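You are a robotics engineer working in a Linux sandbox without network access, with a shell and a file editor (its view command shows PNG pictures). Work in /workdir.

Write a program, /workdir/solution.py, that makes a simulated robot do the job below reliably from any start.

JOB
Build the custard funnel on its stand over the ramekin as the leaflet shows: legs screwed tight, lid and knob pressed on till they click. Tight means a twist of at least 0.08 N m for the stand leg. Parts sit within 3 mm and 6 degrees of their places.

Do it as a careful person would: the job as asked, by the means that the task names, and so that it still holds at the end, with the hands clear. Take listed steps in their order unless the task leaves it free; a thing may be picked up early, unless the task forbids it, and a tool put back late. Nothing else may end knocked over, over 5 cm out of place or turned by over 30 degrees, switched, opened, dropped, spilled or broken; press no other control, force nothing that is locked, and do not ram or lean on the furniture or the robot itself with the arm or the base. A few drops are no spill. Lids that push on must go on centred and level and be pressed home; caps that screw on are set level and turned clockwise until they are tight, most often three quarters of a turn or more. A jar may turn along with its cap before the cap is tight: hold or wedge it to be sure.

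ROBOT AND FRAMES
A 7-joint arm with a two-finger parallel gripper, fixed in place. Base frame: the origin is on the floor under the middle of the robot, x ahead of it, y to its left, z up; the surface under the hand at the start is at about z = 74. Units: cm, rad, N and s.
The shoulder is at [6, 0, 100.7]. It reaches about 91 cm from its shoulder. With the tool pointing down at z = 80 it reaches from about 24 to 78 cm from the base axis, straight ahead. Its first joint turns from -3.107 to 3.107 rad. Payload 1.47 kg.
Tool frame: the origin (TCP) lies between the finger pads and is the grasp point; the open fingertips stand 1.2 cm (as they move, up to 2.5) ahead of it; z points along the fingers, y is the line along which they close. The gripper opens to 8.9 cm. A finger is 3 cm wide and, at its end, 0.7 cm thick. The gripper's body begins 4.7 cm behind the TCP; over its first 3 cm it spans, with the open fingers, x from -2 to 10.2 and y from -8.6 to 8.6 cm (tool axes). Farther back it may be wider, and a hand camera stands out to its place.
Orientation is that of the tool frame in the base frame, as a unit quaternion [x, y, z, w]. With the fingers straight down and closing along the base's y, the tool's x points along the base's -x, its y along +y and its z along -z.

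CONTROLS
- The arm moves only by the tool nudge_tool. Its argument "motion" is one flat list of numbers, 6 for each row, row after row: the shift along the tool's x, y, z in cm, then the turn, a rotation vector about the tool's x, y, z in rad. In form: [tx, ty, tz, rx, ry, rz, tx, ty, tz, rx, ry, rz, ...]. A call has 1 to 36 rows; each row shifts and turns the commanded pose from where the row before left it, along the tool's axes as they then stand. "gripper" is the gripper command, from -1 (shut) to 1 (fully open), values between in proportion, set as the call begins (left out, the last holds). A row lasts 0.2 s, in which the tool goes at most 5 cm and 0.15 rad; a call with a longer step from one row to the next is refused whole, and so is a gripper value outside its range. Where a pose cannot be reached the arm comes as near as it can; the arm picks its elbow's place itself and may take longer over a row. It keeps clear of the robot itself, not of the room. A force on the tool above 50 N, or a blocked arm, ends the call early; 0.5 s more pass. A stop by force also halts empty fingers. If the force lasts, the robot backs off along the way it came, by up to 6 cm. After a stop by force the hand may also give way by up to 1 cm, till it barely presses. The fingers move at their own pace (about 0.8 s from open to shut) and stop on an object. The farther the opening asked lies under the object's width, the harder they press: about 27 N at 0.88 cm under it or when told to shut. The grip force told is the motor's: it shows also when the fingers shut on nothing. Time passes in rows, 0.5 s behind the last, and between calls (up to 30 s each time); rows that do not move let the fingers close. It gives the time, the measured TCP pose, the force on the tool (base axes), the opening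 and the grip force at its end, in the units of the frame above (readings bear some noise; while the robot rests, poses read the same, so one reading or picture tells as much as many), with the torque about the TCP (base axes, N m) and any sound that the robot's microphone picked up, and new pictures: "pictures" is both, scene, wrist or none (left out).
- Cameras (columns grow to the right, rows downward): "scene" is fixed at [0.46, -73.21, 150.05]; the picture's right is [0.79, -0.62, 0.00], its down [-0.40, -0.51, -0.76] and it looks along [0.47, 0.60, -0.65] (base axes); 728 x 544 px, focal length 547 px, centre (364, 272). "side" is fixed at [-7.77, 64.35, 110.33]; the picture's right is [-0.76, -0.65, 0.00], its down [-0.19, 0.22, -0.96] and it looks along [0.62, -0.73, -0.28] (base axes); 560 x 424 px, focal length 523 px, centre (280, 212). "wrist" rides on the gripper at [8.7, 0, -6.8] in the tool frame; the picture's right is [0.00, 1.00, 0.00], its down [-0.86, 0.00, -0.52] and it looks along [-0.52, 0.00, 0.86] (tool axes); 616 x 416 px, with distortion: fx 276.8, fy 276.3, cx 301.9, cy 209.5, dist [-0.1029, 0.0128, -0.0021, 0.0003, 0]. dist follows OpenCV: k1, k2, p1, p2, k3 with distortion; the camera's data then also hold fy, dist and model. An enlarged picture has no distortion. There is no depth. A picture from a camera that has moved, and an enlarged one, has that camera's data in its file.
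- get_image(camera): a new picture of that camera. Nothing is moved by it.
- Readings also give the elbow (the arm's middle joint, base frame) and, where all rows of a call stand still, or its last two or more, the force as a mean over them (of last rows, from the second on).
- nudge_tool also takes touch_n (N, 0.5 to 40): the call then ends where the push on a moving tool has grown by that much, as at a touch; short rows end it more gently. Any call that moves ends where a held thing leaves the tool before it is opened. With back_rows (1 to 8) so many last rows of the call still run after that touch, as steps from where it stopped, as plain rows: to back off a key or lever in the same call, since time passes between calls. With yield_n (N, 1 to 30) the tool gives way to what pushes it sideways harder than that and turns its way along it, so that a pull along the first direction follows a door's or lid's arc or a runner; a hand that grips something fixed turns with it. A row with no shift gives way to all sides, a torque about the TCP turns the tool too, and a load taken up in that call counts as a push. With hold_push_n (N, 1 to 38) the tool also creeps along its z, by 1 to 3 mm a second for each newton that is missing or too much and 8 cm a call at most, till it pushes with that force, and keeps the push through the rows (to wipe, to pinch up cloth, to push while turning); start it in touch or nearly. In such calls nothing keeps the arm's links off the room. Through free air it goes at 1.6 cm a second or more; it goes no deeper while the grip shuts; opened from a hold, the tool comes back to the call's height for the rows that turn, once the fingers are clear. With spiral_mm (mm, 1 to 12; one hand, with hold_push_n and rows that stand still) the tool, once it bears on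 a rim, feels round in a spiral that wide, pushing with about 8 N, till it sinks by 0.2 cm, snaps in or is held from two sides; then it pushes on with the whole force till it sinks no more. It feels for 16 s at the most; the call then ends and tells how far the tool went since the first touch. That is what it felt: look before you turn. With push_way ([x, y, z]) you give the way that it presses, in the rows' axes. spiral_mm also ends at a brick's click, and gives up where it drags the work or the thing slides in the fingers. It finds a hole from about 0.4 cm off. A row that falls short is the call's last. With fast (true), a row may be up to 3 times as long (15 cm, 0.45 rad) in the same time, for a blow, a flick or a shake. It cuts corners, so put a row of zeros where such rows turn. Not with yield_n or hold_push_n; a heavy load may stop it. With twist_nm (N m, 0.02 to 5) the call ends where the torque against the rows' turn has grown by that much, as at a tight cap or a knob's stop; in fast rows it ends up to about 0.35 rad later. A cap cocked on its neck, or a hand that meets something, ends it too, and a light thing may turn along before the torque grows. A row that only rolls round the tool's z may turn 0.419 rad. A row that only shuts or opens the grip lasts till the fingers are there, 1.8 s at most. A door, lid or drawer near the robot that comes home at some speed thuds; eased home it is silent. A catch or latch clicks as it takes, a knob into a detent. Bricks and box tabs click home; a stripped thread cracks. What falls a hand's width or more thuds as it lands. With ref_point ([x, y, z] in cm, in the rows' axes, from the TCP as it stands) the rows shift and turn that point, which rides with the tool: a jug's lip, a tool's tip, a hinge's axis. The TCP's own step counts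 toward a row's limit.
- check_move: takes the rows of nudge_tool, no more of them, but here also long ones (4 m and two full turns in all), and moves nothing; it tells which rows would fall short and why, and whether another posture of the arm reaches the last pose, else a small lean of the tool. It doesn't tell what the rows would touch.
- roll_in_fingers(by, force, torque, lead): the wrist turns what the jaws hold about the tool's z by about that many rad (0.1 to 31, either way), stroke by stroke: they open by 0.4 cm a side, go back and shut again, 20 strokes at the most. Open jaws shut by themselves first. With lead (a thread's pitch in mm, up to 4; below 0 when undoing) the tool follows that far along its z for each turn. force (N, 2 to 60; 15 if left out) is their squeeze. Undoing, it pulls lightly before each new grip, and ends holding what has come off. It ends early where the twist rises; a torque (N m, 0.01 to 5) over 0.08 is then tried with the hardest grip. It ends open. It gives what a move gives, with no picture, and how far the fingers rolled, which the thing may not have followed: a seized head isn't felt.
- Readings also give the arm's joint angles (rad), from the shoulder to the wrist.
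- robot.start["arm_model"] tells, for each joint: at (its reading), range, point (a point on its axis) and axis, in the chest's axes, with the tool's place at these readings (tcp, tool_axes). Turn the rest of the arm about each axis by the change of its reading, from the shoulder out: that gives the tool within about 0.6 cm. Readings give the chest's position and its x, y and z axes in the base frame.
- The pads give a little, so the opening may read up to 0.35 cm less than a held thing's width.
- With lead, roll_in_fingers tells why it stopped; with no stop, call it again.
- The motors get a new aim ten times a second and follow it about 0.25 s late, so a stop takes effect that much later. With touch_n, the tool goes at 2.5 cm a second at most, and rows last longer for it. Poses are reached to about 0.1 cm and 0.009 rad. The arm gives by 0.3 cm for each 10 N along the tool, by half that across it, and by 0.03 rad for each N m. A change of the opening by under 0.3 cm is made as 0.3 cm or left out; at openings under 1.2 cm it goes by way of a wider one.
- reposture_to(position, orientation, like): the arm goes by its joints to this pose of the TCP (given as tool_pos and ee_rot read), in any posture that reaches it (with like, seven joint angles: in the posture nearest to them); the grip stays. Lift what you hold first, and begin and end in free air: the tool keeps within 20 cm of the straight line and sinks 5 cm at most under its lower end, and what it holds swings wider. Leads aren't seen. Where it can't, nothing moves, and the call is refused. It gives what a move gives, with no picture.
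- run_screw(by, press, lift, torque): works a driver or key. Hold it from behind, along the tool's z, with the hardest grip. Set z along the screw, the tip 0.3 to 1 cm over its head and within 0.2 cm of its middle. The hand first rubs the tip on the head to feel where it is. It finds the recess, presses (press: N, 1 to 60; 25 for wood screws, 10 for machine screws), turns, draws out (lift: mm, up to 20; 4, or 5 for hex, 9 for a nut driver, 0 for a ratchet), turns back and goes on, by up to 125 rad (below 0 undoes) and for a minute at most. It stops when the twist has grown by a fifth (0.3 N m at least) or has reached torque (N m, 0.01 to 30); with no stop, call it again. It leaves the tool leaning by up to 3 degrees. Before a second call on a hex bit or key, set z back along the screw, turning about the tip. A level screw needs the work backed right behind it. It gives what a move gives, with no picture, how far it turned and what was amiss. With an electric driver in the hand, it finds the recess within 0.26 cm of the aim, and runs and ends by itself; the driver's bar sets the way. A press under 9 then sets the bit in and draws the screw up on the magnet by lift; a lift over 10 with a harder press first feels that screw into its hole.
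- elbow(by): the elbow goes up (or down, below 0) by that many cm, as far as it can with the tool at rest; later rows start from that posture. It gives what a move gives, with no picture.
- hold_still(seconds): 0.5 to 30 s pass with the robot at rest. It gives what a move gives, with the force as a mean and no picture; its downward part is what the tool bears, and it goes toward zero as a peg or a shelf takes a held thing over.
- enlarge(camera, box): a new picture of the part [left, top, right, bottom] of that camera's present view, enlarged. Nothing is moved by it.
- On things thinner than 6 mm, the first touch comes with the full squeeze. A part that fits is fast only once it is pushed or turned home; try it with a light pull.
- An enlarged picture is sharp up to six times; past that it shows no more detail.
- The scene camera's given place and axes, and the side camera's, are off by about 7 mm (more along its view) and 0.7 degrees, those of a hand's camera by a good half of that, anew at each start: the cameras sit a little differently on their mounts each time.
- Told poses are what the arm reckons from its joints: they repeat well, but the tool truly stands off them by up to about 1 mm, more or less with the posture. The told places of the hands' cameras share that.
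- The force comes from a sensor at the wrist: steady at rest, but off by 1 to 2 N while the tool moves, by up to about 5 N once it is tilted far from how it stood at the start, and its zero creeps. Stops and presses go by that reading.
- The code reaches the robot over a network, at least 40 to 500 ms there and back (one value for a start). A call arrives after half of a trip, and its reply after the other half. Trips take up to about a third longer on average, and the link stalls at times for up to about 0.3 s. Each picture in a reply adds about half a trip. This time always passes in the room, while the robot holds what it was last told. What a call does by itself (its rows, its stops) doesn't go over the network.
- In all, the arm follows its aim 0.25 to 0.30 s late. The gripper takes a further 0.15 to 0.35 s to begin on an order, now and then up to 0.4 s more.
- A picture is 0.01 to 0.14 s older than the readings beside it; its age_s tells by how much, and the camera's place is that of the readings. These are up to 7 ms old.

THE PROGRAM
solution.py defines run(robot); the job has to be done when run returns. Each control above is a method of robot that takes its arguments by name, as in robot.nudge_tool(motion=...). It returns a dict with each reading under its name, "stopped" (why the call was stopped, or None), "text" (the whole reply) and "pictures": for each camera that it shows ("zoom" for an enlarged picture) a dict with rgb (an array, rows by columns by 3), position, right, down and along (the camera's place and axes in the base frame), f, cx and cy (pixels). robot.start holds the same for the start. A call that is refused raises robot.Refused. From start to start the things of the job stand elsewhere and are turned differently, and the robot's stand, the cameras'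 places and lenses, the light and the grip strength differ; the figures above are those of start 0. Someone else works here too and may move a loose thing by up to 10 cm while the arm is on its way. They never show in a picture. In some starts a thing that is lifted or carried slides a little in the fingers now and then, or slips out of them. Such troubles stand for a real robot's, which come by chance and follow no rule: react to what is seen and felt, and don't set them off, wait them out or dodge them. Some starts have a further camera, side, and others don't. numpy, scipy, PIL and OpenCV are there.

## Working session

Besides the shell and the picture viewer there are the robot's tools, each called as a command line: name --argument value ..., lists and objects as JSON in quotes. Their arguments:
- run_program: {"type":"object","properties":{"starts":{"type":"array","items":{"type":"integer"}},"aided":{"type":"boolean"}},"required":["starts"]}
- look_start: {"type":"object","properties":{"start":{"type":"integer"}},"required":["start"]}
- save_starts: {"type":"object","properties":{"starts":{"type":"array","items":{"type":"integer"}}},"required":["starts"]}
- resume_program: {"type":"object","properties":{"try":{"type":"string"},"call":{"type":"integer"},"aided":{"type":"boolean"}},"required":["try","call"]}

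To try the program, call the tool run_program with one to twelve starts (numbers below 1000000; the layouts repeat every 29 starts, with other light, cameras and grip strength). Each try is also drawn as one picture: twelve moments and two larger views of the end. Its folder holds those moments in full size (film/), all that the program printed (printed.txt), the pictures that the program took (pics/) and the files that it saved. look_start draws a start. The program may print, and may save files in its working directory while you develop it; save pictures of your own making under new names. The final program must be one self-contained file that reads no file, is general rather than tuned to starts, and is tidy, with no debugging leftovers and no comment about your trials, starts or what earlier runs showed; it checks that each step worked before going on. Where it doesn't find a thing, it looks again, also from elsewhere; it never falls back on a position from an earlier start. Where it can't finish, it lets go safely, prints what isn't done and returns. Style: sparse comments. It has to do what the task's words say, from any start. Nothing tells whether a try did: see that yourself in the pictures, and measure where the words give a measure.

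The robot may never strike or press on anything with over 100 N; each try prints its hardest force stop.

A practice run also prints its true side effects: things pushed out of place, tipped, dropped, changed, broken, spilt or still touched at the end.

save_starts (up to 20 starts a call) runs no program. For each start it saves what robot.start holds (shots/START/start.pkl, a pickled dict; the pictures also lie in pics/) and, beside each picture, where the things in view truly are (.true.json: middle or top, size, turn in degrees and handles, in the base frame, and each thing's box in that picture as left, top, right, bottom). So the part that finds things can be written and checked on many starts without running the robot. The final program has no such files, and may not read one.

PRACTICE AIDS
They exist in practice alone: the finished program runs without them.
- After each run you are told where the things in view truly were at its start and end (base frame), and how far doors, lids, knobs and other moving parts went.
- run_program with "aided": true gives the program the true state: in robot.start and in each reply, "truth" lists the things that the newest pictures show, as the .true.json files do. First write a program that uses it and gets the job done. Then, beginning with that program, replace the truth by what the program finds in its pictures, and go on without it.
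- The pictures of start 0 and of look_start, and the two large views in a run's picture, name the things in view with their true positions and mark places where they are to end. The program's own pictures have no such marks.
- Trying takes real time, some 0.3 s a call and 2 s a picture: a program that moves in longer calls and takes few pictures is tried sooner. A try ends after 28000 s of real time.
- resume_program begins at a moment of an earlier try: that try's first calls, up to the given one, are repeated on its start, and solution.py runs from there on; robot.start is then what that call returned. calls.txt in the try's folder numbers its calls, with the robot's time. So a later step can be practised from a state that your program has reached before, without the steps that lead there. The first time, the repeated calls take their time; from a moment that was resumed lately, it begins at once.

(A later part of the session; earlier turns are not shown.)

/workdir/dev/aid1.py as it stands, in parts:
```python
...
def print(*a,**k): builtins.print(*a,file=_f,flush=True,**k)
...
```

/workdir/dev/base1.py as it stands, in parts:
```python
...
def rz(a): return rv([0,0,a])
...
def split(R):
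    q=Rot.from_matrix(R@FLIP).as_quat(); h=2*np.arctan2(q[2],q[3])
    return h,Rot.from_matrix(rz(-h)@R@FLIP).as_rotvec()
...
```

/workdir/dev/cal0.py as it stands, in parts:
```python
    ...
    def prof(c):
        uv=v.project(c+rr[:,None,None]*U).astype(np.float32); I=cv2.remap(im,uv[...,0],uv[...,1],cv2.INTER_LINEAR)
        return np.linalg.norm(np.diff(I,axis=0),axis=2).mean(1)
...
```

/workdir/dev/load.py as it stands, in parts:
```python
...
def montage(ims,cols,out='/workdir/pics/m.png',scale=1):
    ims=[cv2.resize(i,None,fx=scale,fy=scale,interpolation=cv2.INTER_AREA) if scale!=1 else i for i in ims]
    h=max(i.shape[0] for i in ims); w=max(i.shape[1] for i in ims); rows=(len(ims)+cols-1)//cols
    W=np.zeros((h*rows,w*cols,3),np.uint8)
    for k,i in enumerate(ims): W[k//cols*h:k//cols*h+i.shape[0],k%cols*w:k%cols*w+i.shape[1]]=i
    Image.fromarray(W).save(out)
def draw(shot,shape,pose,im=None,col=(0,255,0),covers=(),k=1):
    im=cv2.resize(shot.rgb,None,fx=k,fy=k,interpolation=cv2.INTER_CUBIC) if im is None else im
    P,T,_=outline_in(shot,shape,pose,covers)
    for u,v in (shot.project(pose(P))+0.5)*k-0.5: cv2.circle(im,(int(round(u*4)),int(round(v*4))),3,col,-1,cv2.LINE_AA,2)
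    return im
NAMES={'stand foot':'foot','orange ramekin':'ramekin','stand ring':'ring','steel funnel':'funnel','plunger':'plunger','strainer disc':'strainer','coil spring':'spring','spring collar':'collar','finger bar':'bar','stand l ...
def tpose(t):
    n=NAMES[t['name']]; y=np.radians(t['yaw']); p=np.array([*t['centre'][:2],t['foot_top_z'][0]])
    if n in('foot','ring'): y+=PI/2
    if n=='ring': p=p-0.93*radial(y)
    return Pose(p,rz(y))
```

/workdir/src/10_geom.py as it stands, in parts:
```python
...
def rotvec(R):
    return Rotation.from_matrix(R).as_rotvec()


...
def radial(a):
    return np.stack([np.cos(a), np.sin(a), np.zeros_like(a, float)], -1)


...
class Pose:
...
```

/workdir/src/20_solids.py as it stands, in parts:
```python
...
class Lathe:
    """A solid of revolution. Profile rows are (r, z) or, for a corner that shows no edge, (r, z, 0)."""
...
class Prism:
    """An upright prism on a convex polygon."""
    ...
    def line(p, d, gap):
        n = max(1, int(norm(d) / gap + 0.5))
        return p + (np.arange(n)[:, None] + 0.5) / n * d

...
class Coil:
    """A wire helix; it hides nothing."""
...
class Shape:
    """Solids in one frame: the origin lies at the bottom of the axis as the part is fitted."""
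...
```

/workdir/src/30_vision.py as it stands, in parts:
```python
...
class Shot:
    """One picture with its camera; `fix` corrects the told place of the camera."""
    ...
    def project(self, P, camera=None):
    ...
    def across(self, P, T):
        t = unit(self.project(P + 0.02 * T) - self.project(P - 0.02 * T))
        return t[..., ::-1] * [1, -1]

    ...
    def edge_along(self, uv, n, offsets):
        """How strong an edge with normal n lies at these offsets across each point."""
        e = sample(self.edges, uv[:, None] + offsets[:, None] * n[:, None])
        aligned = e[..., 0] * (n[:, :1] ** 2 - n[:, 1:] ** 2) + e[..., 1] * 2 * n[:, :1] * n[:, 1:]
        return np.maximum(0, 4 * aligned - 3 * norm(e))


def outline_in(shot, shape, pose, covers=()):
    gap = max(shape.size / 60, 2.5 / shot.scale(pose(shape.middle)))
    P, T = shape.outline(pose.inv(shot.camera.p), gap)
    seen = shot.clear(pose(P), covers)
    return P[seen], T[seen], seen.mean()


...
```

View /workdir/pics/m.png

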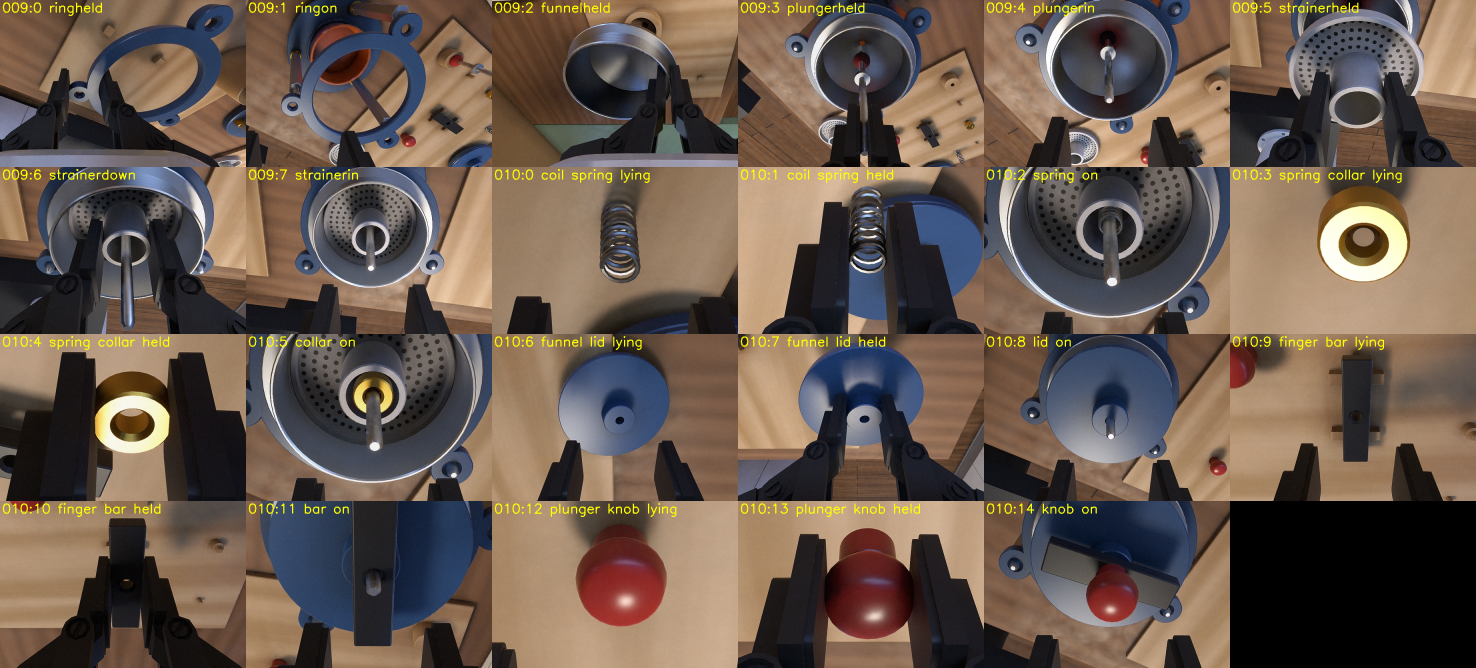

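```bash
cd /workdir && cat > dev/prof.py <<'E'
exec(open('dev/load.py').read())
L=pickle.load(open('runs/011_start0/log.pkl','rb'))
L10=pickle.load(open('runs/010_start0/log.pkl','rb'))
T={}
for l in L:
    for t in l['truth']:
        if t['name'] in NAMES: T.setdefault(NAMES[t['name']],t)
T['leg']=[t for t in L[0]['truth'] if t['name']=='stand leg'][1]
B={
'foot':(lambda R,h,c,so,si,sh,bo,bc,bh,bd,LR: Shape(Lathe([(0,0),(R,0),(R,h-c,0),(R-c,h),(so,h),(so,sh),(si,sh),(si,h),(0,h)],'blue'),*[Lathe([(bh,h),(bo,h),(bo,2.2),(bc,2.2),(bh,2.2-bd)],'brass',at) for at in LR*radial(THIRDS)]),
   dict(R=8,h=1.2,c=0.1,so=4.7,si=4.3,sh=1.6,bo=.95,bc=.56,bh=.4,bd=.15,LR=6.62),range(6)),
'ramekin':(lambda r0,r1,z1,r2,rt,ri,rb,zb: Shape(Lathe([(0,0),(r0,0),(r1,z1,0),(r2,z1+.15,0),(r2,4.7,0),(rt,4.8,0),(ri,4.8),(rb,zb),(0,zb)],'orange')),dict(r0=3.9,r1=4.2,z1=4.2,r2=4.3,rt=4.2,ri=3.95,rb=3.6,zb=.5),(6,7)),
'ring':(lambda ri,rc,d,ro,lo,lh,lc,LR: Shape(Lathe([(ri,0),(ro,0),(ro,.8),(rc,.8),(ri,.8-d)],'blue'),*[Lathe([(lh,0),(lo,0),(lo,.8),(lc,.8),(lh,.6)],'blue',at) for at in LR*radial(THIRDS)]),dict(ri=4.4,rc=4.6,d=.2,ro=5.7,lo=1.1,lh=.35,lc=.55,LR=6.62),(8,9)),
'funnel':(lambda r0,r1,z1,zf,tf,rf,ro,ri,zi: Shape(Lathe([(0.3,0),(r0,0),(r1,z1),(r1,zf-tf),(rf,zf-tf),(rf,zf),(ro,zf),(ro,11.2),(ri,11.2),(ri,zi)],'steel')),dict(r0=.6,r1=4.4,z1=6.5,zf=9.4,tf=.2,rf=5.2,ro=4.4,ri=4.2,zi=6.5),(10,11)),
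'leg':(lambda a,zs,rp,zc,rt: Shape(Prism(HEXAGON*a/.7,3,zs,'steel'),Lathe([(0,zs),(rp,zs),(rp,zc,0),(rt,15.4),(0,15.4)],'steel')),dict(a=.7,zs=14,rp=.3,zc=15.1,rt=.15),(12,13)),
'plunger':(lambda rv,z1,z2,z3,zf,tf,rf,rr,zc,rt: Shape(Lathe([(0,z1),(rv,z1,0),(rv,z2,0),(rr,z3),(0,z3)],'red'),Lathe([(0,z3),(rr,z3),(rr,zf-tf),(rf,zf-tf),(rf,zf),(rr,zf),(rr,zc,0),(rt,14.9),(0,14.9)],'steel')),dict(rv=.9,z1=2.4,z2=2.9,z3=3.8,zf=7,tf=.3,rf=.7,rr=.3,zc=14.7,rt=.18),(14,15,16)),
'strainer':(lambda R,h,ri,zb,to,ti: Shape(Lathe([(ti,0),(R,0),(R,h),(ri,h),(ri,zb),(to,zb),(to,3.5),(ti,3.5)],'white')),dict(R=4.1,h=.9,ri=3.85,zb=.2,to=1.5,ti=1.2),(17,18)),
'knob':(lambda r0,z0,z1,r2,z2,r3: Shape(Lathe([(0,0),(r0,0),(r0,z0),(1.35,z1,0),(r2,z2,0),(r3,3,0),(0,3)],'red')),dict(r0=.95,z0=1.3,z1=2,r2=1.25,z2=2.6,r3=.8),(19,20)),
'bar':(lambda a,b,rc,rh: Shape(box(-a,a,-b,b,0,1,'black'),Lathe([(rh,1.0),(rc,1.0),(rc,1.01),(rh,1.01)],'black')),dict(a=3.8,b=.9,rc=.5,rh=.35),(21,22)),
'collar':(lambda R,c,rc,rh,d: Shape(Lathe([(rh,0),(R,0),(R,.8-c,0),(R-c,.8),(rc,.8),(rh,.8-d)],'brass')),dict(R=.9,c=.05,rc=.49,rh=.35,d=.14),(23,24)),
'lid':(lambda R,z0,h,hr,rh: Shape(Lathe([(rh,z0),(R,z0),(R,h),(hr,h),(hr,2.4),(rh,2.4)],'blue')),dict(R=4.85,z0=0,h=1.0,hr=1.3,rh=.35),(27,28)),
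}
def sc(shape,pose,shots,wd):
    o=[]
    for s in shots:
        P,Tn,_=outline_in(s,shape,pose)
        off=np.arange(-12,13)*wd/4
        e=s.edge_along(s.project(pose(P)),s.across(pose(P),Tn@pose.R.T),off)
        o.append((e*np.exp(-.5*(off/wd)**2)).max(1).mean())
    return np.mean(o)
try: fix=pickle.load(open('dev/fixA.pkl','rb')); fix=Pose(*fix)
except: fix=Pose([-0.267,0.43,0.099],rot(np.radians([-0.05,-0.137,-0.061])))
ims=[]
for name in sys.argv[1:]:
    make,par,idx=B[name]; pose=tpose(T[name])
    for it,(wd,st) in enumerate(((4,.08),(3,.05),(2,.03),(1.5,.02),(1.2,.01),(1.2,.01))):
        shots=[Shot(L[i]['pic'],fix) for i in idx]; shape=make(**par)
        tl=.2 if name=='lid' else 0
        if name=='foot':
            pose,f2=fit(shape,pose,shots,[1,1,0.0,0,0,0.1],0.2,mount=[0.5]*3+[0.01]*3); fix=fix@f2; shots=[Shot(L[i]['pic'],fix) for i in idx]
            pickle.dump((fix.p,fix.R),open('dev/fixA.pkl','wb'))
        else: pose=fit(shape,pose,shots,[.3,.3,0.5 if tl else 0.03,tl,tl,0.1],0.5 if it==0 else .1)
        for k in par:
            vals=[par[k]+st*j for j in (0,-1,1,-2,2,-4,4)]
            par[k]=vals[int(np.argmax([sc(make(**{**par,k:v}),pose,shots,wd)-0.001*abs(v-par[k])/st for v in vals]))]
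    print(name,{k:round(v,2) for k,v in par.items()},pose.p,tpose(T[name]).p,np.degrees([pose.yaw,pose.tilt]),round(sc(make(**par),pose,shots,1.2),2))
    if name=='foot': print(fix.p,np.degrees(rotvec(fix.R)))
    ims+=[draw(s,make(**par),pose)[:,70:546] for s in shots[-2:]]
montage(ims,4,scale=.8)
E
time python3 dev/prof.py foot; time python3 dev/prof.py ramekin ring funnel leg plunger strainer knob bar collar lid
```

```text
foot {'R': 8.0, 'h': 1.25, 'c': 0.01, 'so': 4.7, 'si': 4.3, 'sh': 1.56, 'bo': 0.94, 'bc': 0.42, 'bh': 0.42, 'bd': 0.15, 'LR': 6.62} [ 47.74 -10.39  74.  ] [ 47.8 -10.4  74. ] [9.035 0.   ] 0.62
[-0.246  0.491 -0.036] [-0.09  -0.168 -0.076]
ramekin {'r0': 4.09, 'r1': 4.36, 'z1': 4.54, 'r2': 4.33, 'rt': 4.07, 'ri': 4.08, 'rb': 3.84, 'zb': 0.13} [36.595  9.396 74.94 ] [36.6  9.4 74.9] [161.781   0.   ] 0.5
ring {'ri': 4.75, 'rc': 4.6, 'd': 0.72, 'ro': 5.86, 'lo': 1.15, 'lh': 0.4, 'lc': 0.34, 'LR': 6.62} [41.302 26.313 75.944] [41.371 26.251 75.9  ] [2.599 0.   ] 0.61
funnel {'r0': 0.57, 'r1': 4.08, 'z1': 6.82, 'zf': 9.48, 'tf': 0.02, 'rf': 5.19, 'ro': 4.52, 'ri': 4.31, 'zi': 6.58} [49.513 11.373 75.276] [49.6 11.3 75.2] [-87.113   0.   ] 0.56
leg {'a': 0.71, 'zs': 14.02, 'rp': 0.31, 'zc': 15.41, 'rt': -0.01} [56.518 25.875 75.093] [56.4 25.9 75. ] [-88.107   0.   ] 0.54
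plunger {'rv': 0.9, 'z1': 2.41, 'z2': 2.89, 'z3': 3.5, 'zf': 6.92, 'tf': 0.41, 'rf': 0.7, 'rr': 0.31, 'zc': 14.68, 'rt': -0.13} [ 56.773 -27.459  74.981] [ 56.8 -27.5  75. ] [-89.766   0.   ] 0.53
strainer {'R': 4.12, 'h': 0.96, 'ri': 3.82, 'zb': 0.26, 'to': 1.5, 'ti': 1.2} [ 30.502 -27.103  74.981] [ 30.6 -27.1  74.9] [50.961  0.   ] 0.61
knob {'r0': 0.87, 'z0': 1.13, 'z1': 1.82, 'r2': 1.22, 'z2': 2.63, 'r3': 0.75} [ 40.974 -34.958  74.848] [ 41.1 -35.   74.9] [-66.202   0.   ] 0.39
bar {'a': 3.81, 'b': 0.82, 'rc': 0.52, 'rh': 0.53} [ 48.221 -38.469  75.767] [ 48.3 -38.5  75.7] [-89.987   0.   ] 0.71
collar {'R': 0.9, 'c': 0.05, 'rc': 0.49, 'rh': 0.36, 'd': 0.12} [ 56.713 -40.465  75.785] [ 56.8 -40.5  75.7] [-89.986   0.   ] 0.62
lid {'R': 4.89, 'z0': -0.16, 'h': 0.95, 'hr': 1.31, 'rh': 0.35} [ 44.214 -53.569  74.924] [ 44.3 -53.8  73.9] [10.284 10.156] 0.65
real	0m37.314s
user	0m37.346s
sys	0m0.236s

real	0m35.028s
user	0m35.002s
sys	0m0.363s
```

View /workdir/pics/m.png

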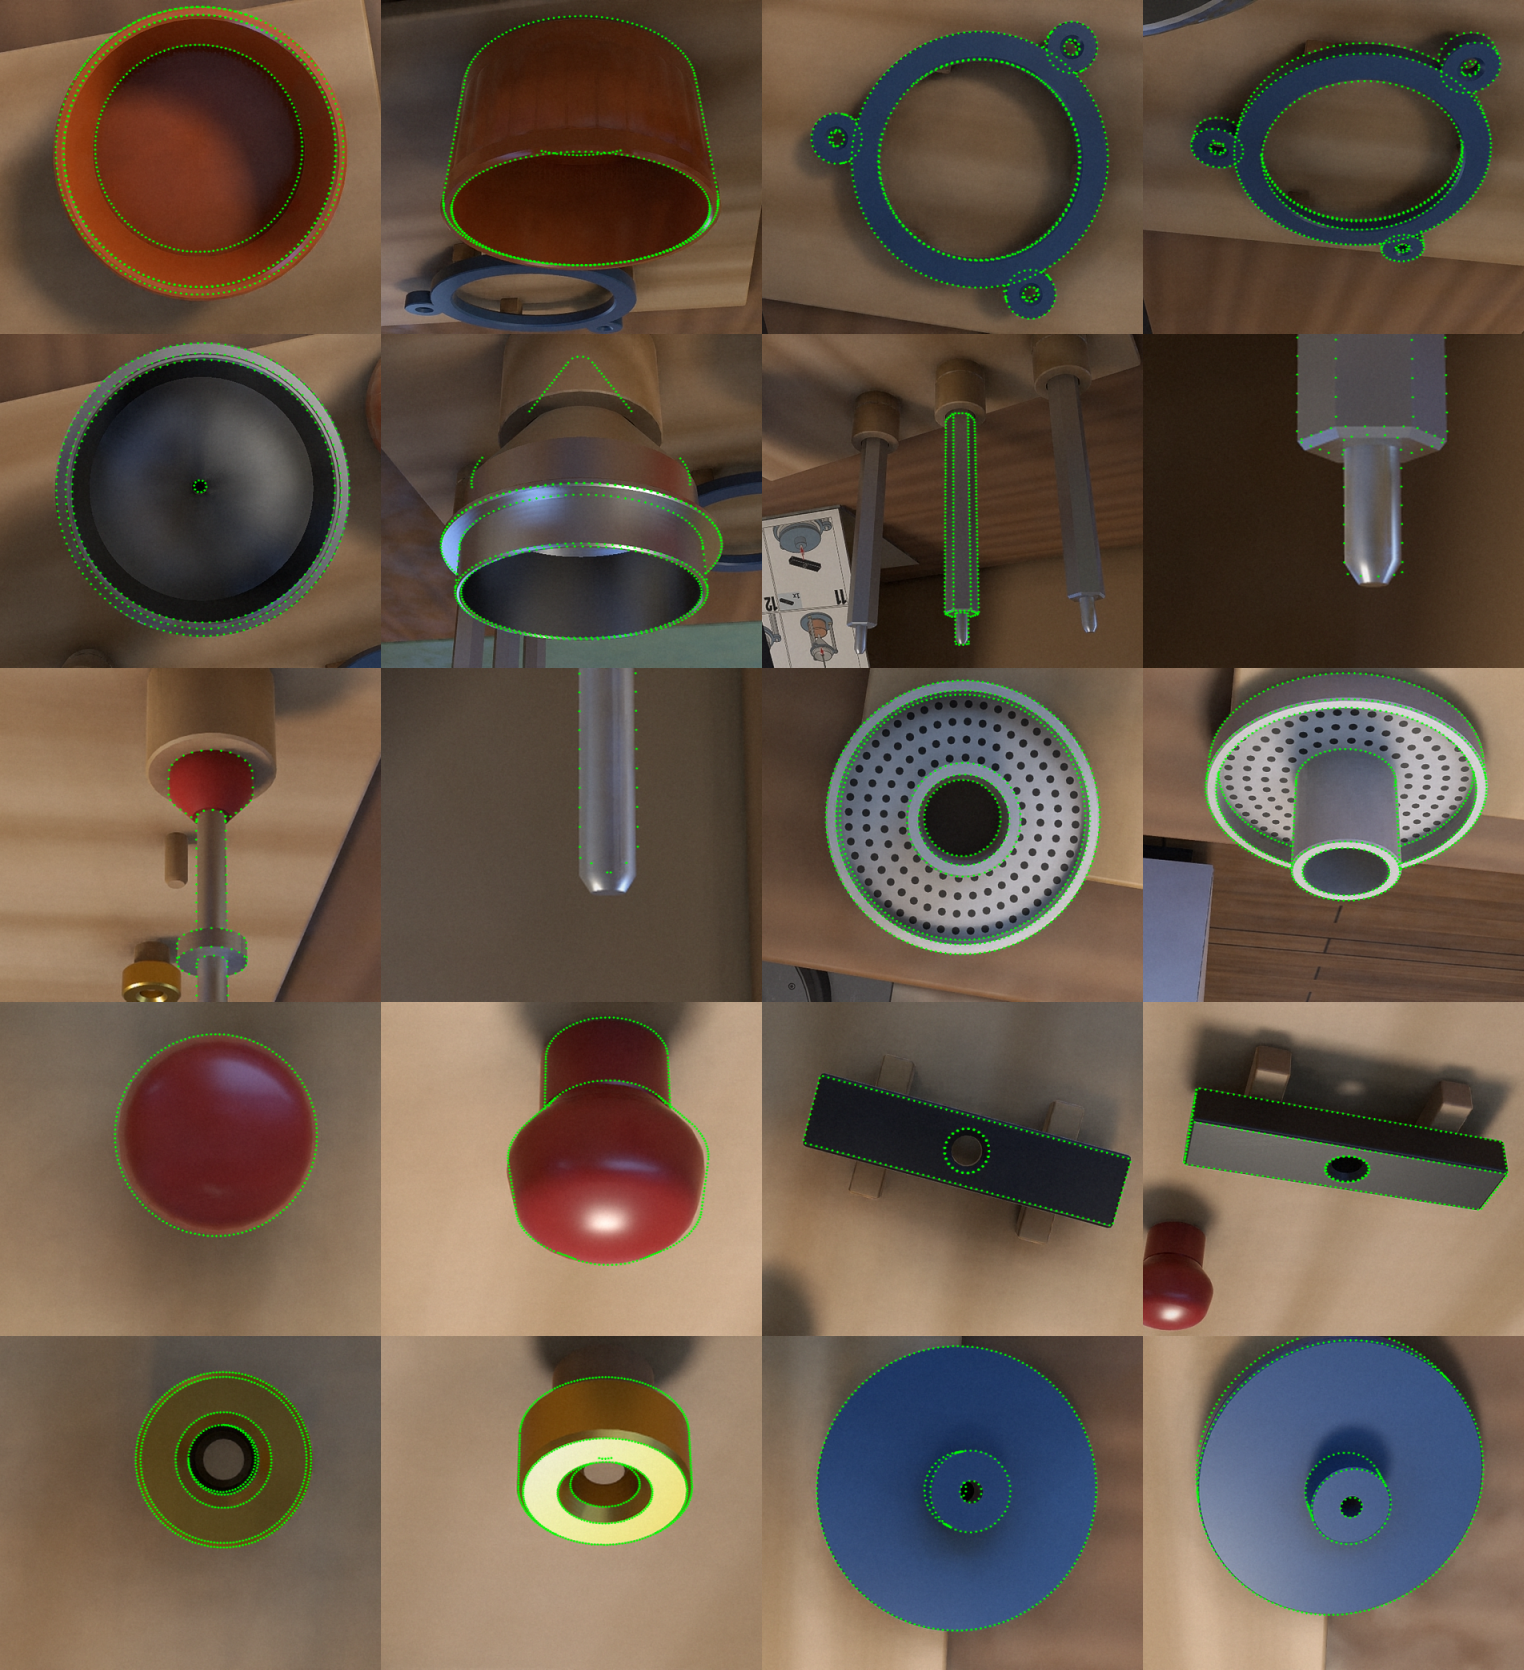

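```bash
cd /workdir && cat > /tmp/a.py <<'E'
import sys; sys.argv=['x']
src=open('dev/prof.py').read().split('ims=[]')[0]; exec(src)
def acc(shots,pose,r0,r1,z0,z1,at=np.zeros(3)):
    st=0.0125
    rs=np.arange(r0,r1,st); zs=np.arange(z1,z0,-st); a=np.linspace(0,2*PI,90,endpoint=False)
    out=[]
    for s in shots:
        A=np.zeros((len(zs),len(rs)))
        for j,z in enumerate(zs):
            P=pose(rs[:,None,None]*radial(a)+z*UP+at).reshape(-1,3); Tn=np.tile(radial(a+PI/2),(len(rs),1))@pose.R.T
            A[j]=s.edge_along(s.project(P),s.across(P,Tn),np.zeros(1)).reshape(len(rs),-1).mean(1)
        out.append(A)
    if len(out)>3: out=[np.mean(out,0)]*3
    while len(out)<3: out.append(np.minimum(out[0],out[1]))
    im=np.uint8(np.clip(np.dstack([o/o.max() for o in out]),0,1)*255); im=cv2.resize(im,None,fx=3,fy=3)
    for r in np.arange(np.ceil(r0*5)/5,r1,.2): x=int((r-r0)/st*3); cv2.line(im,(x,0),(x,999),(70,70,140)); cv2.putText(im,'%.1f'%r,(x,12),0,.45,(255,255,255))
    for z in np.arange(np.ceil(z0*5)/5,z1,.2): y=int((z1-z)/st*3); cv2.line(im,(0,y),(999,y),(70,70,140)); cv2.putText(im,'%.1f'%z,(0,y),0,.45,(255,255,255))
    return im
S=lambda idx:[Shot(L[i]['pic'],fix) for i in idx]
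foot=Pose([47.74,-10.39,74],rz(np.radians(9.035)))
ims=[acc(S(range(6)),foot,0.1,1.5,1,2.5,LEG_SPOTS[0]*6.62/6.6),acc(S(range(6)),foot,3.9,5.3,0.7,2.2),acc(S(range(6)),foot,7.2,8.6,0,1.5),
 acc(S((6,7)),Pose([36.595,9.396,74.94]),3.5,4.9,3.7,5.2),acc(S((10,11)),Pose([49.513,11.373,75.276]),4,5.4,10.2,11.7),acc(S((10,11)),Pose([49.513,11.373,75.276]),4,5.4,8.5,10),
 acc(S((10,11)),Pose([49.513,11.373,75.276]),3.6,5,5.5,7),acc(S((8,9)),Pose([41.302,26.313,75.944]),4.4,5.95,-.3,1.2)]
montage(ims,4)
E
time python3 /tmp/a.py
```

```text
real	0m7.168s
user	0m7.216s
sys	0m0.159s
```

View /workdir/pics/m.png

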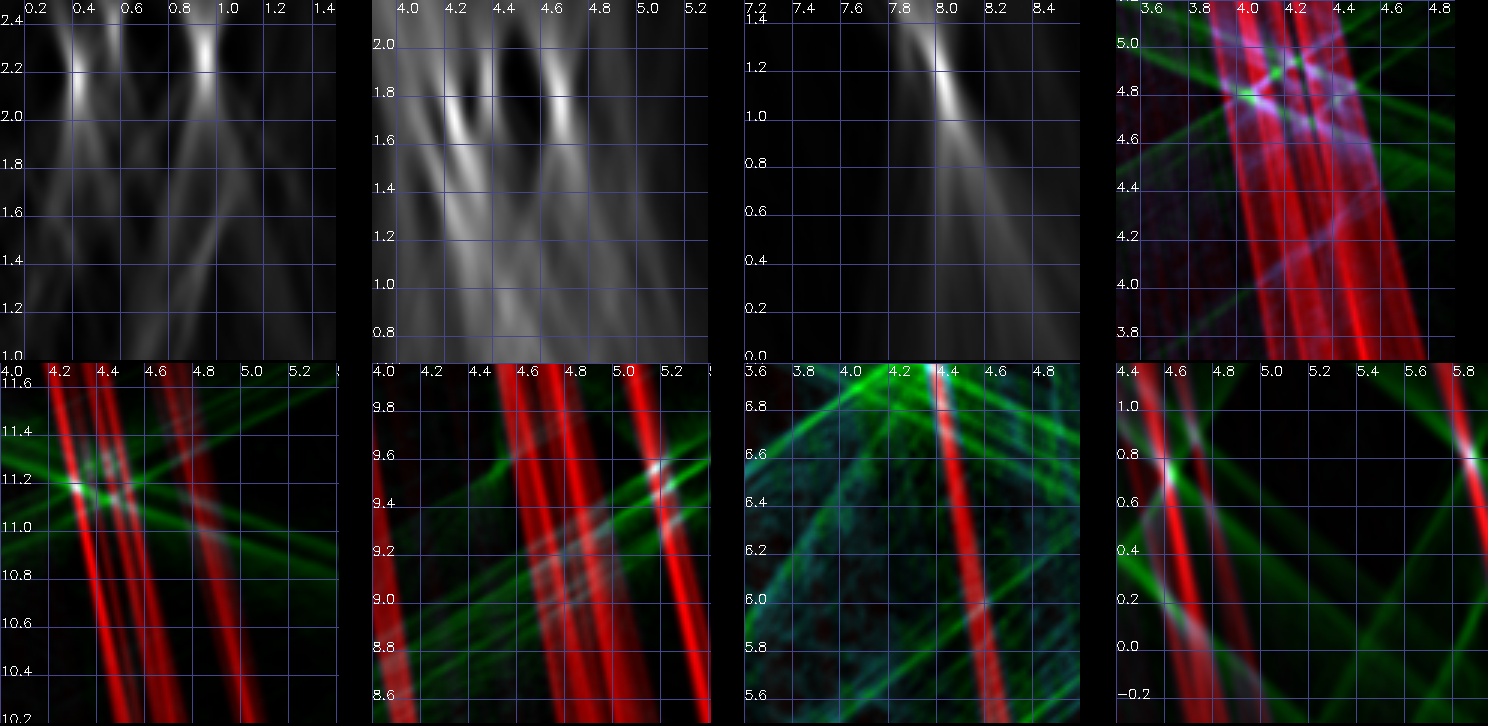

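```bash
cd /workdir && ls runs/006_start0/pics runs/007_start0/pics runs/008_start0/pics | grep png | tr '\n' ' '; ls runs/00[678]*/ | tr '\n' ' '; python3 - <<'E'
import pickle
for r in ('005_start0','006_start0','007_start0','008_start0'):
    try:
        L=pickle.load(open(f'runs/{r}/log.pkl','rb')); print(r,[(i,l['tag'],l['w']) for i,l in enumerate(L)])
    except Exception as e: print(r,e)
E
```

```text
000_scene.png 000_side.png 000_wrist.png 001_scene.png 002_side.png 007_zoom.png 009_zoom.png 017_zoom.png 020_scene.png 021_zoom.png 025_scene.png 028_zoom.png 030_scene.png 037_zoom.png 042_scene.png 043_zoom.png 046_zoom.png 047_zoom.png 050_zoom.png 051_scene.png 053_scene.png 054_side.png 057_scene.png 059_scene.png 062_scene.png 065_scene.png 066_zoom.png 068_scene.png 069_scene.png 070_side.png 071_scene.png 110_scene.png 147_scene.png 156_scene.png 157_zoom.png 161_zoom.png 163_scene.png 165_scene.png 173_scene.png 174_zoom.png 178_zoom.png 180_scene.png 182_scene.png 190_scene.png 191_zoom.png 192_zoom.png 196_zoom.png 198_scene.png 200_scene.png 202_scene.png 204_scene.png 205_zoom.png 206_zoom.png runs/006_start0/: calls.txt film film.png log.pkl pics printed.txt solution.py  runs/007_start0/: calls.txt film film.png pics printed.txt solution.py  runs/008_start0/: calls.txt film film.png log.pkl out.txt pics printed.txt solution.py 005_start0 [(0, 'foot', 8.87), (1, 'foot', 8.87), (2, 'foot', 8.87), (3, 'foot', 8.87), (4, 'foot', 8.87), (5, 'foot', 8.87), (6, 'foot', 8.87), (7, 'foot', 8.87), (8, 'fingers', 8.87), (9, 'fingers', 3.94), (10, 'fingers', 1.56), (11, 'fingers', 0.0)]
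006_start0 [(0, '', 0.54), (1, '', 1.39), (2, '', 1.39)]
007_start0 [Errno 2] No such file or directory: 'runs/007_start0/log.pkl'
008_start0 [(0, '', 1.39), (1, '', 0.61), (2, '', 0.61), (3, '', 4.01)]
```

```bash
cd /workdir && cat > /tmp/a.py <<'E'
exec(open('dev/load.py').read())
A=pickle.load(open('runs/006_start0/log.pkl','rb')); B=pickle.load(open('runs/005_start0/log.pkl','rb'))
montage([l['pic']['rgb'] for l in A+B[8:11]],2)
for l in A+B[8:]: print(l['pic']['f'],l['pic']['cx'],l['pic']['cy'],l['p'])
E
python3 /tmp/a.py
```

```text
336.4 452.3 99.3 [32.58  9.41 83.51]
423.2 309.0 182.9 [ 56.57  19.85 104.14]
1923.6 314.6 446.6 [54.28 -9.4  89.46]
276.8 301.9 209.5 [ 47.75 -10.45  99.  ]
276.8 301.9 209.5 [ 47.75 -10.44  98.99]
276.8 301.9 209.5 [ 47.75 -10.44  98.99]
276.8 301.9 209.5 [ 47.75 -10.44  98.99]
```

View /workdir/pics/m.png

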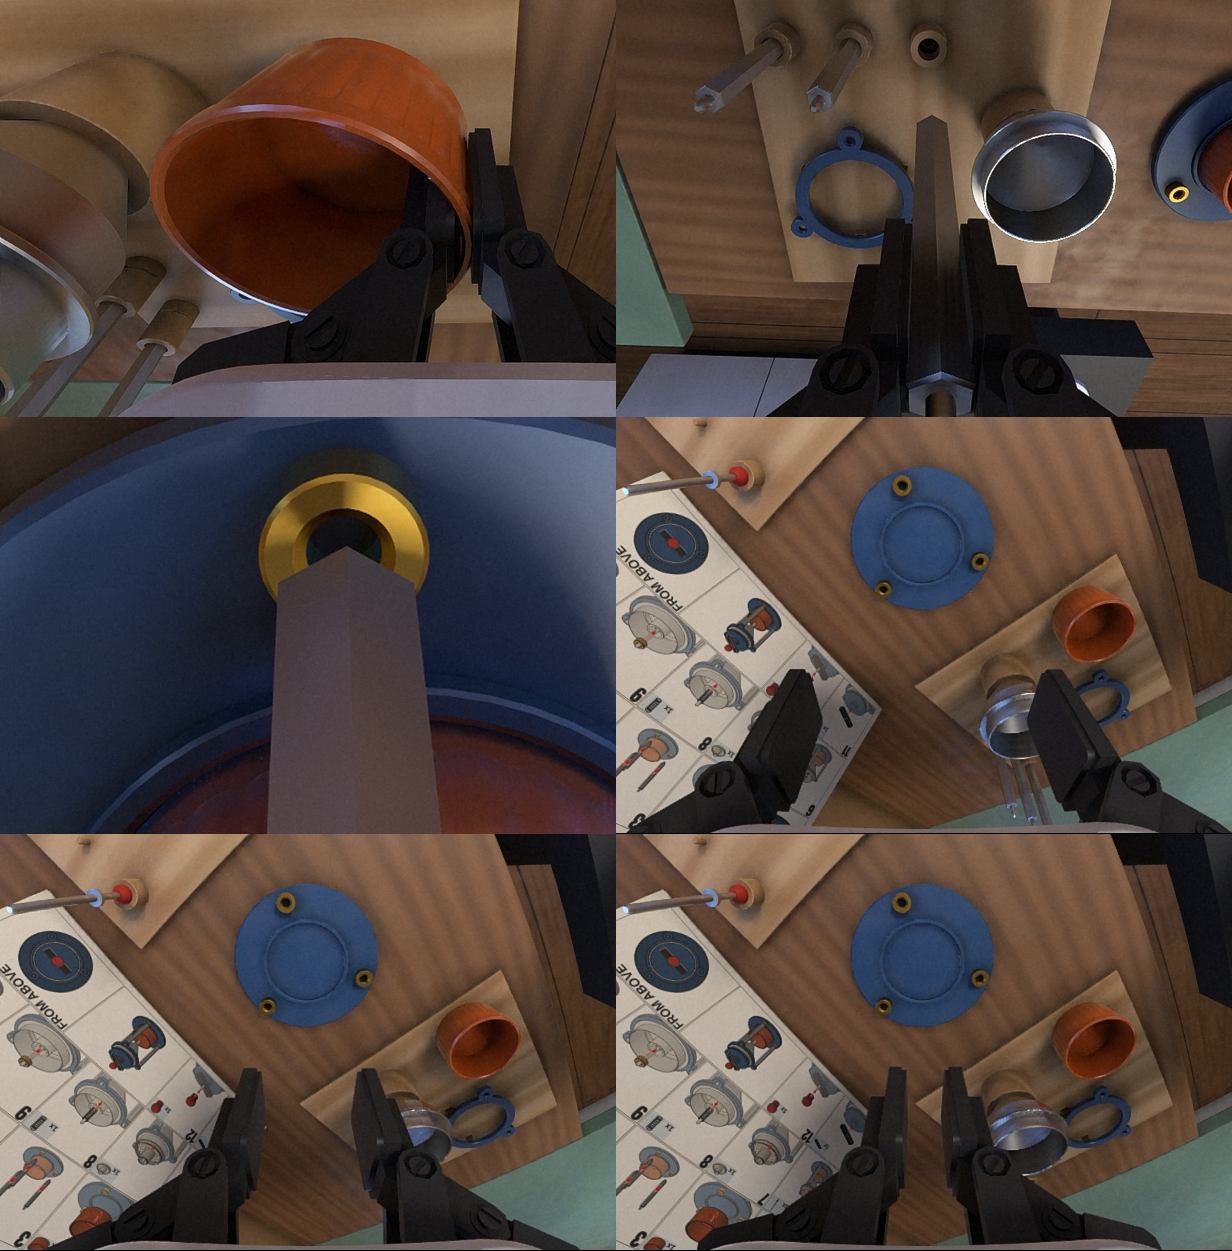

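```bash
cd /workdir && cat > src/25_parts.py <<'E'
# ---------------------------------------------------------------- the parts

COLOURS = ['steel', 'blue', 'orange', 'red', 'brass', 'white', 'black']
THIRDS = 2 * PI / 3 * np.arange(3)
LEG_SPOTS = 6.62 * radial(THIRDS)
HEXAGON = (0.808 * radial(PI / 6 + PI / 3 * np.arange(6)))[:, :2]

SHAPES = {
    'foot': Shape(
        Lathe([(0, 0), (8, 0), (8, 1.1), (7.9, 1.2, 0), (4.68, 1.2), (4.68, 1.7), (4.37, 1.7), (4.25, 1.6), (4.25, 1.2),
               (0, 1.2)], 'blue'),
        *[Lathe([(0.42, 1.2), (0.95, 1.2), (0.95, 2.2), (0.57, 2.2), (0.42, 2.08)], 'brass', at) for at in LEG_SPOTS]),
    'ramekin': Shape(
        Lathe([(0, 0), (4.07, 0), (4.3, 4.2, 0), (4.4, 4.4, 0), (4.4, 4.68, 0), (4.28, 4.8), (4.13, 4.8, 0), (4.03, 4.7),
               (3.78, 0.5), (0, 0.5)], 'orange')),
    'leg': Shape(
        Lathe([(0, 0), (0.3, 0), (0.4, 0.1, 0), (0.4, 0.8, 0), (0, 0.8)], 'steel'),
        Prism(HEXAGON, 0.8, 14, 'steel'),
        Lathe([(0, 14), (0.3, 14), (0.3, 15.15, 0), (0.16, 15.4), (0, 15.4)], 'steel')),
    'ring': Shape(
        Lathe([(4.6, 0), (5.85, 0), (5.85, 0.8), (4.72, 0.8), (4.6, 0.68)], 'blue'),
        *[Lathe([(0.36, 0.1), (0.5, 0), (1.15, 0), (1.15, 0.8), (0.52, 0.8), (0.36, 0.64)], 'blue', at)
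          for at in LEG_SPOTS]),
    'funnel': Shape(
        Lathe([(0.3, 0), (0.6, 0), (0.6, 0.8, 0), (4.5, 6.8), (4.5, 9.25), (5.2, 9.25), (5.2, 9.5), (4.5, 9.5), (4.5, 11.2),
               (4.3, 11.2), (4.3, 7.0), (0.3, 1)], 'steel')),
    'plunger': Shape(
        Lathe([(0, 0), (0.2, 0), (0.2, 1.2, 0), (0.9, 2.4, 0), (0.9, 2.9, 0), (0.35, 3.6), (0, 3.6)], 'red'),
        Lathe([(0, 3.6), (0.3, 3.6), (0.3, 6.55), (0.7, 6.55), (0.7, 6.9), (0.3, 6.9), (0.3, 14.7, 0), (0.18, 14.9),
               (0, 14.9)], 'steel')),
    'strainer': Shape(
        Lathe([(1.2, 0), (4.12, 0), (4.12, 0.98), (3.82, 0.98), (3.82, 0.28), (1.5, 0.28), (1.5, 3.52), (1.2, 3.52)],
              'white')),
    'spring': Shape(Coil(0.54, 0.06, 3.2, 8.5, 'steel')),
    'collar': Shape(
        Lathe([(0.36, 0), (0.9, 0), (0.9, 0.75, 0), (0.85, 0.8), (0.49, 0.8), (0.36, 0.68)], 'brass')),
    'lid': Shape(
        Lathe([(0.35, 0.7), (4.55, 0.7), (4.55, 0), (4.87, 0), (4.87, 0.95), (1.31, 0.95), (1.31, 2.4), (0.35, 2.4)], 'blue')),
    'bar': Shape(box(-3.8, 3.8, -0.88, 0.88, 0, 1, 'black')),
    'knob': Shape(
        Lathe([(0, 0), (0.88, 0), (0.88, 1.1), (1.33, 1.8, 0), (1.2, 2.62, 0), (0.75, 2.98, 0), (0, 3)], 'red')),
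}


def fingertip(width):
    """How far the fingertips stand ahead of the TCP."""
    return np.sqrt(5.5 ** 2 - (width / 2 - 0.85) ** 2) - 2.96


def hand_boxes(width):
    """The hand as rows of (x0, x1, y0, y1, z0, z1) in the tool frame; fingers first."""
    y, z = width / 2, fingertip(width)
    finger = [(-1.5, 1.5, y, y + 0.7, z - 5.5, z), (-1.5, 1.5, y, y + 1.25, z - 5.5, z - 1.7),
              (-1.5, 1.5, y + 0.4, y + 2.6, -6, z - 4), (-1.5, 1.5, y + 0.4, y / 2 + 5.5, -9, z - 6)]
    mirrored = [(x0, x1, -y1, -y0, z0, z1) for x0, x1, y0, y1, z0, z1 in finger]
    body = [(-2, 2, -4, 4, -9, -4.7), (-4.5, 4.5, -5.5, 5.5, -26, -8), (-8, 0, -3, 3, -14, -7.5),
            (5.5, 10.8, -3, 3, -14, -4.9)]
    return np.array(finger + mirrored + body)


E
cat > /tmp/a.py <<'E'
exec(open('dev/load.py').read())
L=pickle.load(open('runs/011_start0/log.pkl','rb'))
T={}
for l in L:
    for t in l['truth']:
        if t['name'] in NAMES: T.setdefault(NAMES[t['name']],t)
T['leg']=[t for t in L[0]['truth'] if t['name']=='stand leg'][1]
shots=[Shot(l['pic']) for l in L[:6]]
pose,fix=fit(SHAPES['foot'],tpose(T['foot']),shots,[1,1,0.0,0,0,0.1],0.5,mount=[0.5]*3+[0.01]*3)
print(pose.p,np.degrees(pose.yaw),fix.p,np.degrees(rotvec(fix.R)))
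pose,f2=fit(SHAPES['foot'],pose,[Shot(l['pic'],fix) for l in L[:6]],[1,1,0.0,0,0,0.1],0.08,mount=[0.5]*3+[0.01]*3); fix=fix@f2
print(pose.p,np.degrees(pose.yaw),fix.p,np.degrees(rotvec(fix.R)))
pickle.dump((fix.p,fix.R),open('dev/fixA.pkl','wb'))
for n,idx in dict(foot=(0,1),ramekin=(6,7),ring=(8,9),funnel=(10,11),leg=(12,13),plunger=(14,15,16),strainer=(17,18),knob=(19,20),bar=(21,22),collar=(23,24),spring=(25,26)).items():
    S=[Shot(L[i]['pic'],fix) for i in idx]
    p=fit(SHAPES[n],tpose(T[n]),S,[.3,.3,.3,0,0,0.1 if n!='spring' else 3],0.3)
    print(n,p.p-tpose(T[n]).p,[ (fit(SHAPES[n],p,[s],[.3,.3,0,0,0,0],0.1).p-p.p)[:2] for s in S])
B=pickle.load(open('runs/005_start0/log.pkl','rb')); A=pickle.load(open('runs/006_start0/log.pkl','rb'))
ims=[]
for l in B[8:10]+A[:2]:
    s=Shot(l['pic'],fix); H=Shape(*[box(*b,'black') for b in hand_boxes(l['w'])[:-1]]); H.size=6
    ims.append(draw(s,H,Pose(l['p'],l['R'])))
montage(ims,2)
E
python3 /tmp/a.py
```

```text
[ 47.74  -10.389  74.   ] 9.046616765012988 [-0.249  0.475  0.08 ] [-0.014 -0.161 -0.086]
[ 47.74  -10.389  74.   ] 9.047850126987067 [-0.248  0.478  0.081] [-0.009 -0.161 -0.088]
foot [-0.054  0.009 -0.031] [array([ 0.001, -0.001]), array([-0.   ,  0.001])]
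ramekin [-0.011  0.043  0.064] [array([-0.007,  0.01 ]), array([ 0.013, -0.029])]
ring [-0.053  0.029  0.073] [array([ 0.007, -0.014]), array([-0.008,  0.018])]
funnel [-0.096  0.037  0.034] [array([ 0.009, -0.005]), array([-0.017,  0.029])]
leg [-0.065  0.068  0.093] [array([-0.176,  0.086]), array([ 0.154, -0.083])]
plunger [-0.072  0.366  0.1  ] [array([0.001, 0.002]), array([0.004, 0.008]), array([-0.   , -0.094])]
strainer [-0.066  0.003  0.02 ] [array([0.005, 0.012]), array([-0.023, -0.017])]
knob [-0.096  0.058 -0.049] [array([ 0.013, -0.028]), array([-0.022,  0.022])]
bar [-0.056  0.043  0.033] [array([ 0.005, -0.002]), array([-0.025,  0.001])]
collar [-0.057  0.046  0.06 ] [array([ 0.003, -0.006]), array([-0.005,  0.004])]
spring [-0.077  0.035 -0.086] [array([-0.007,  0.009]), array([ 0.023, -0.002])]
```

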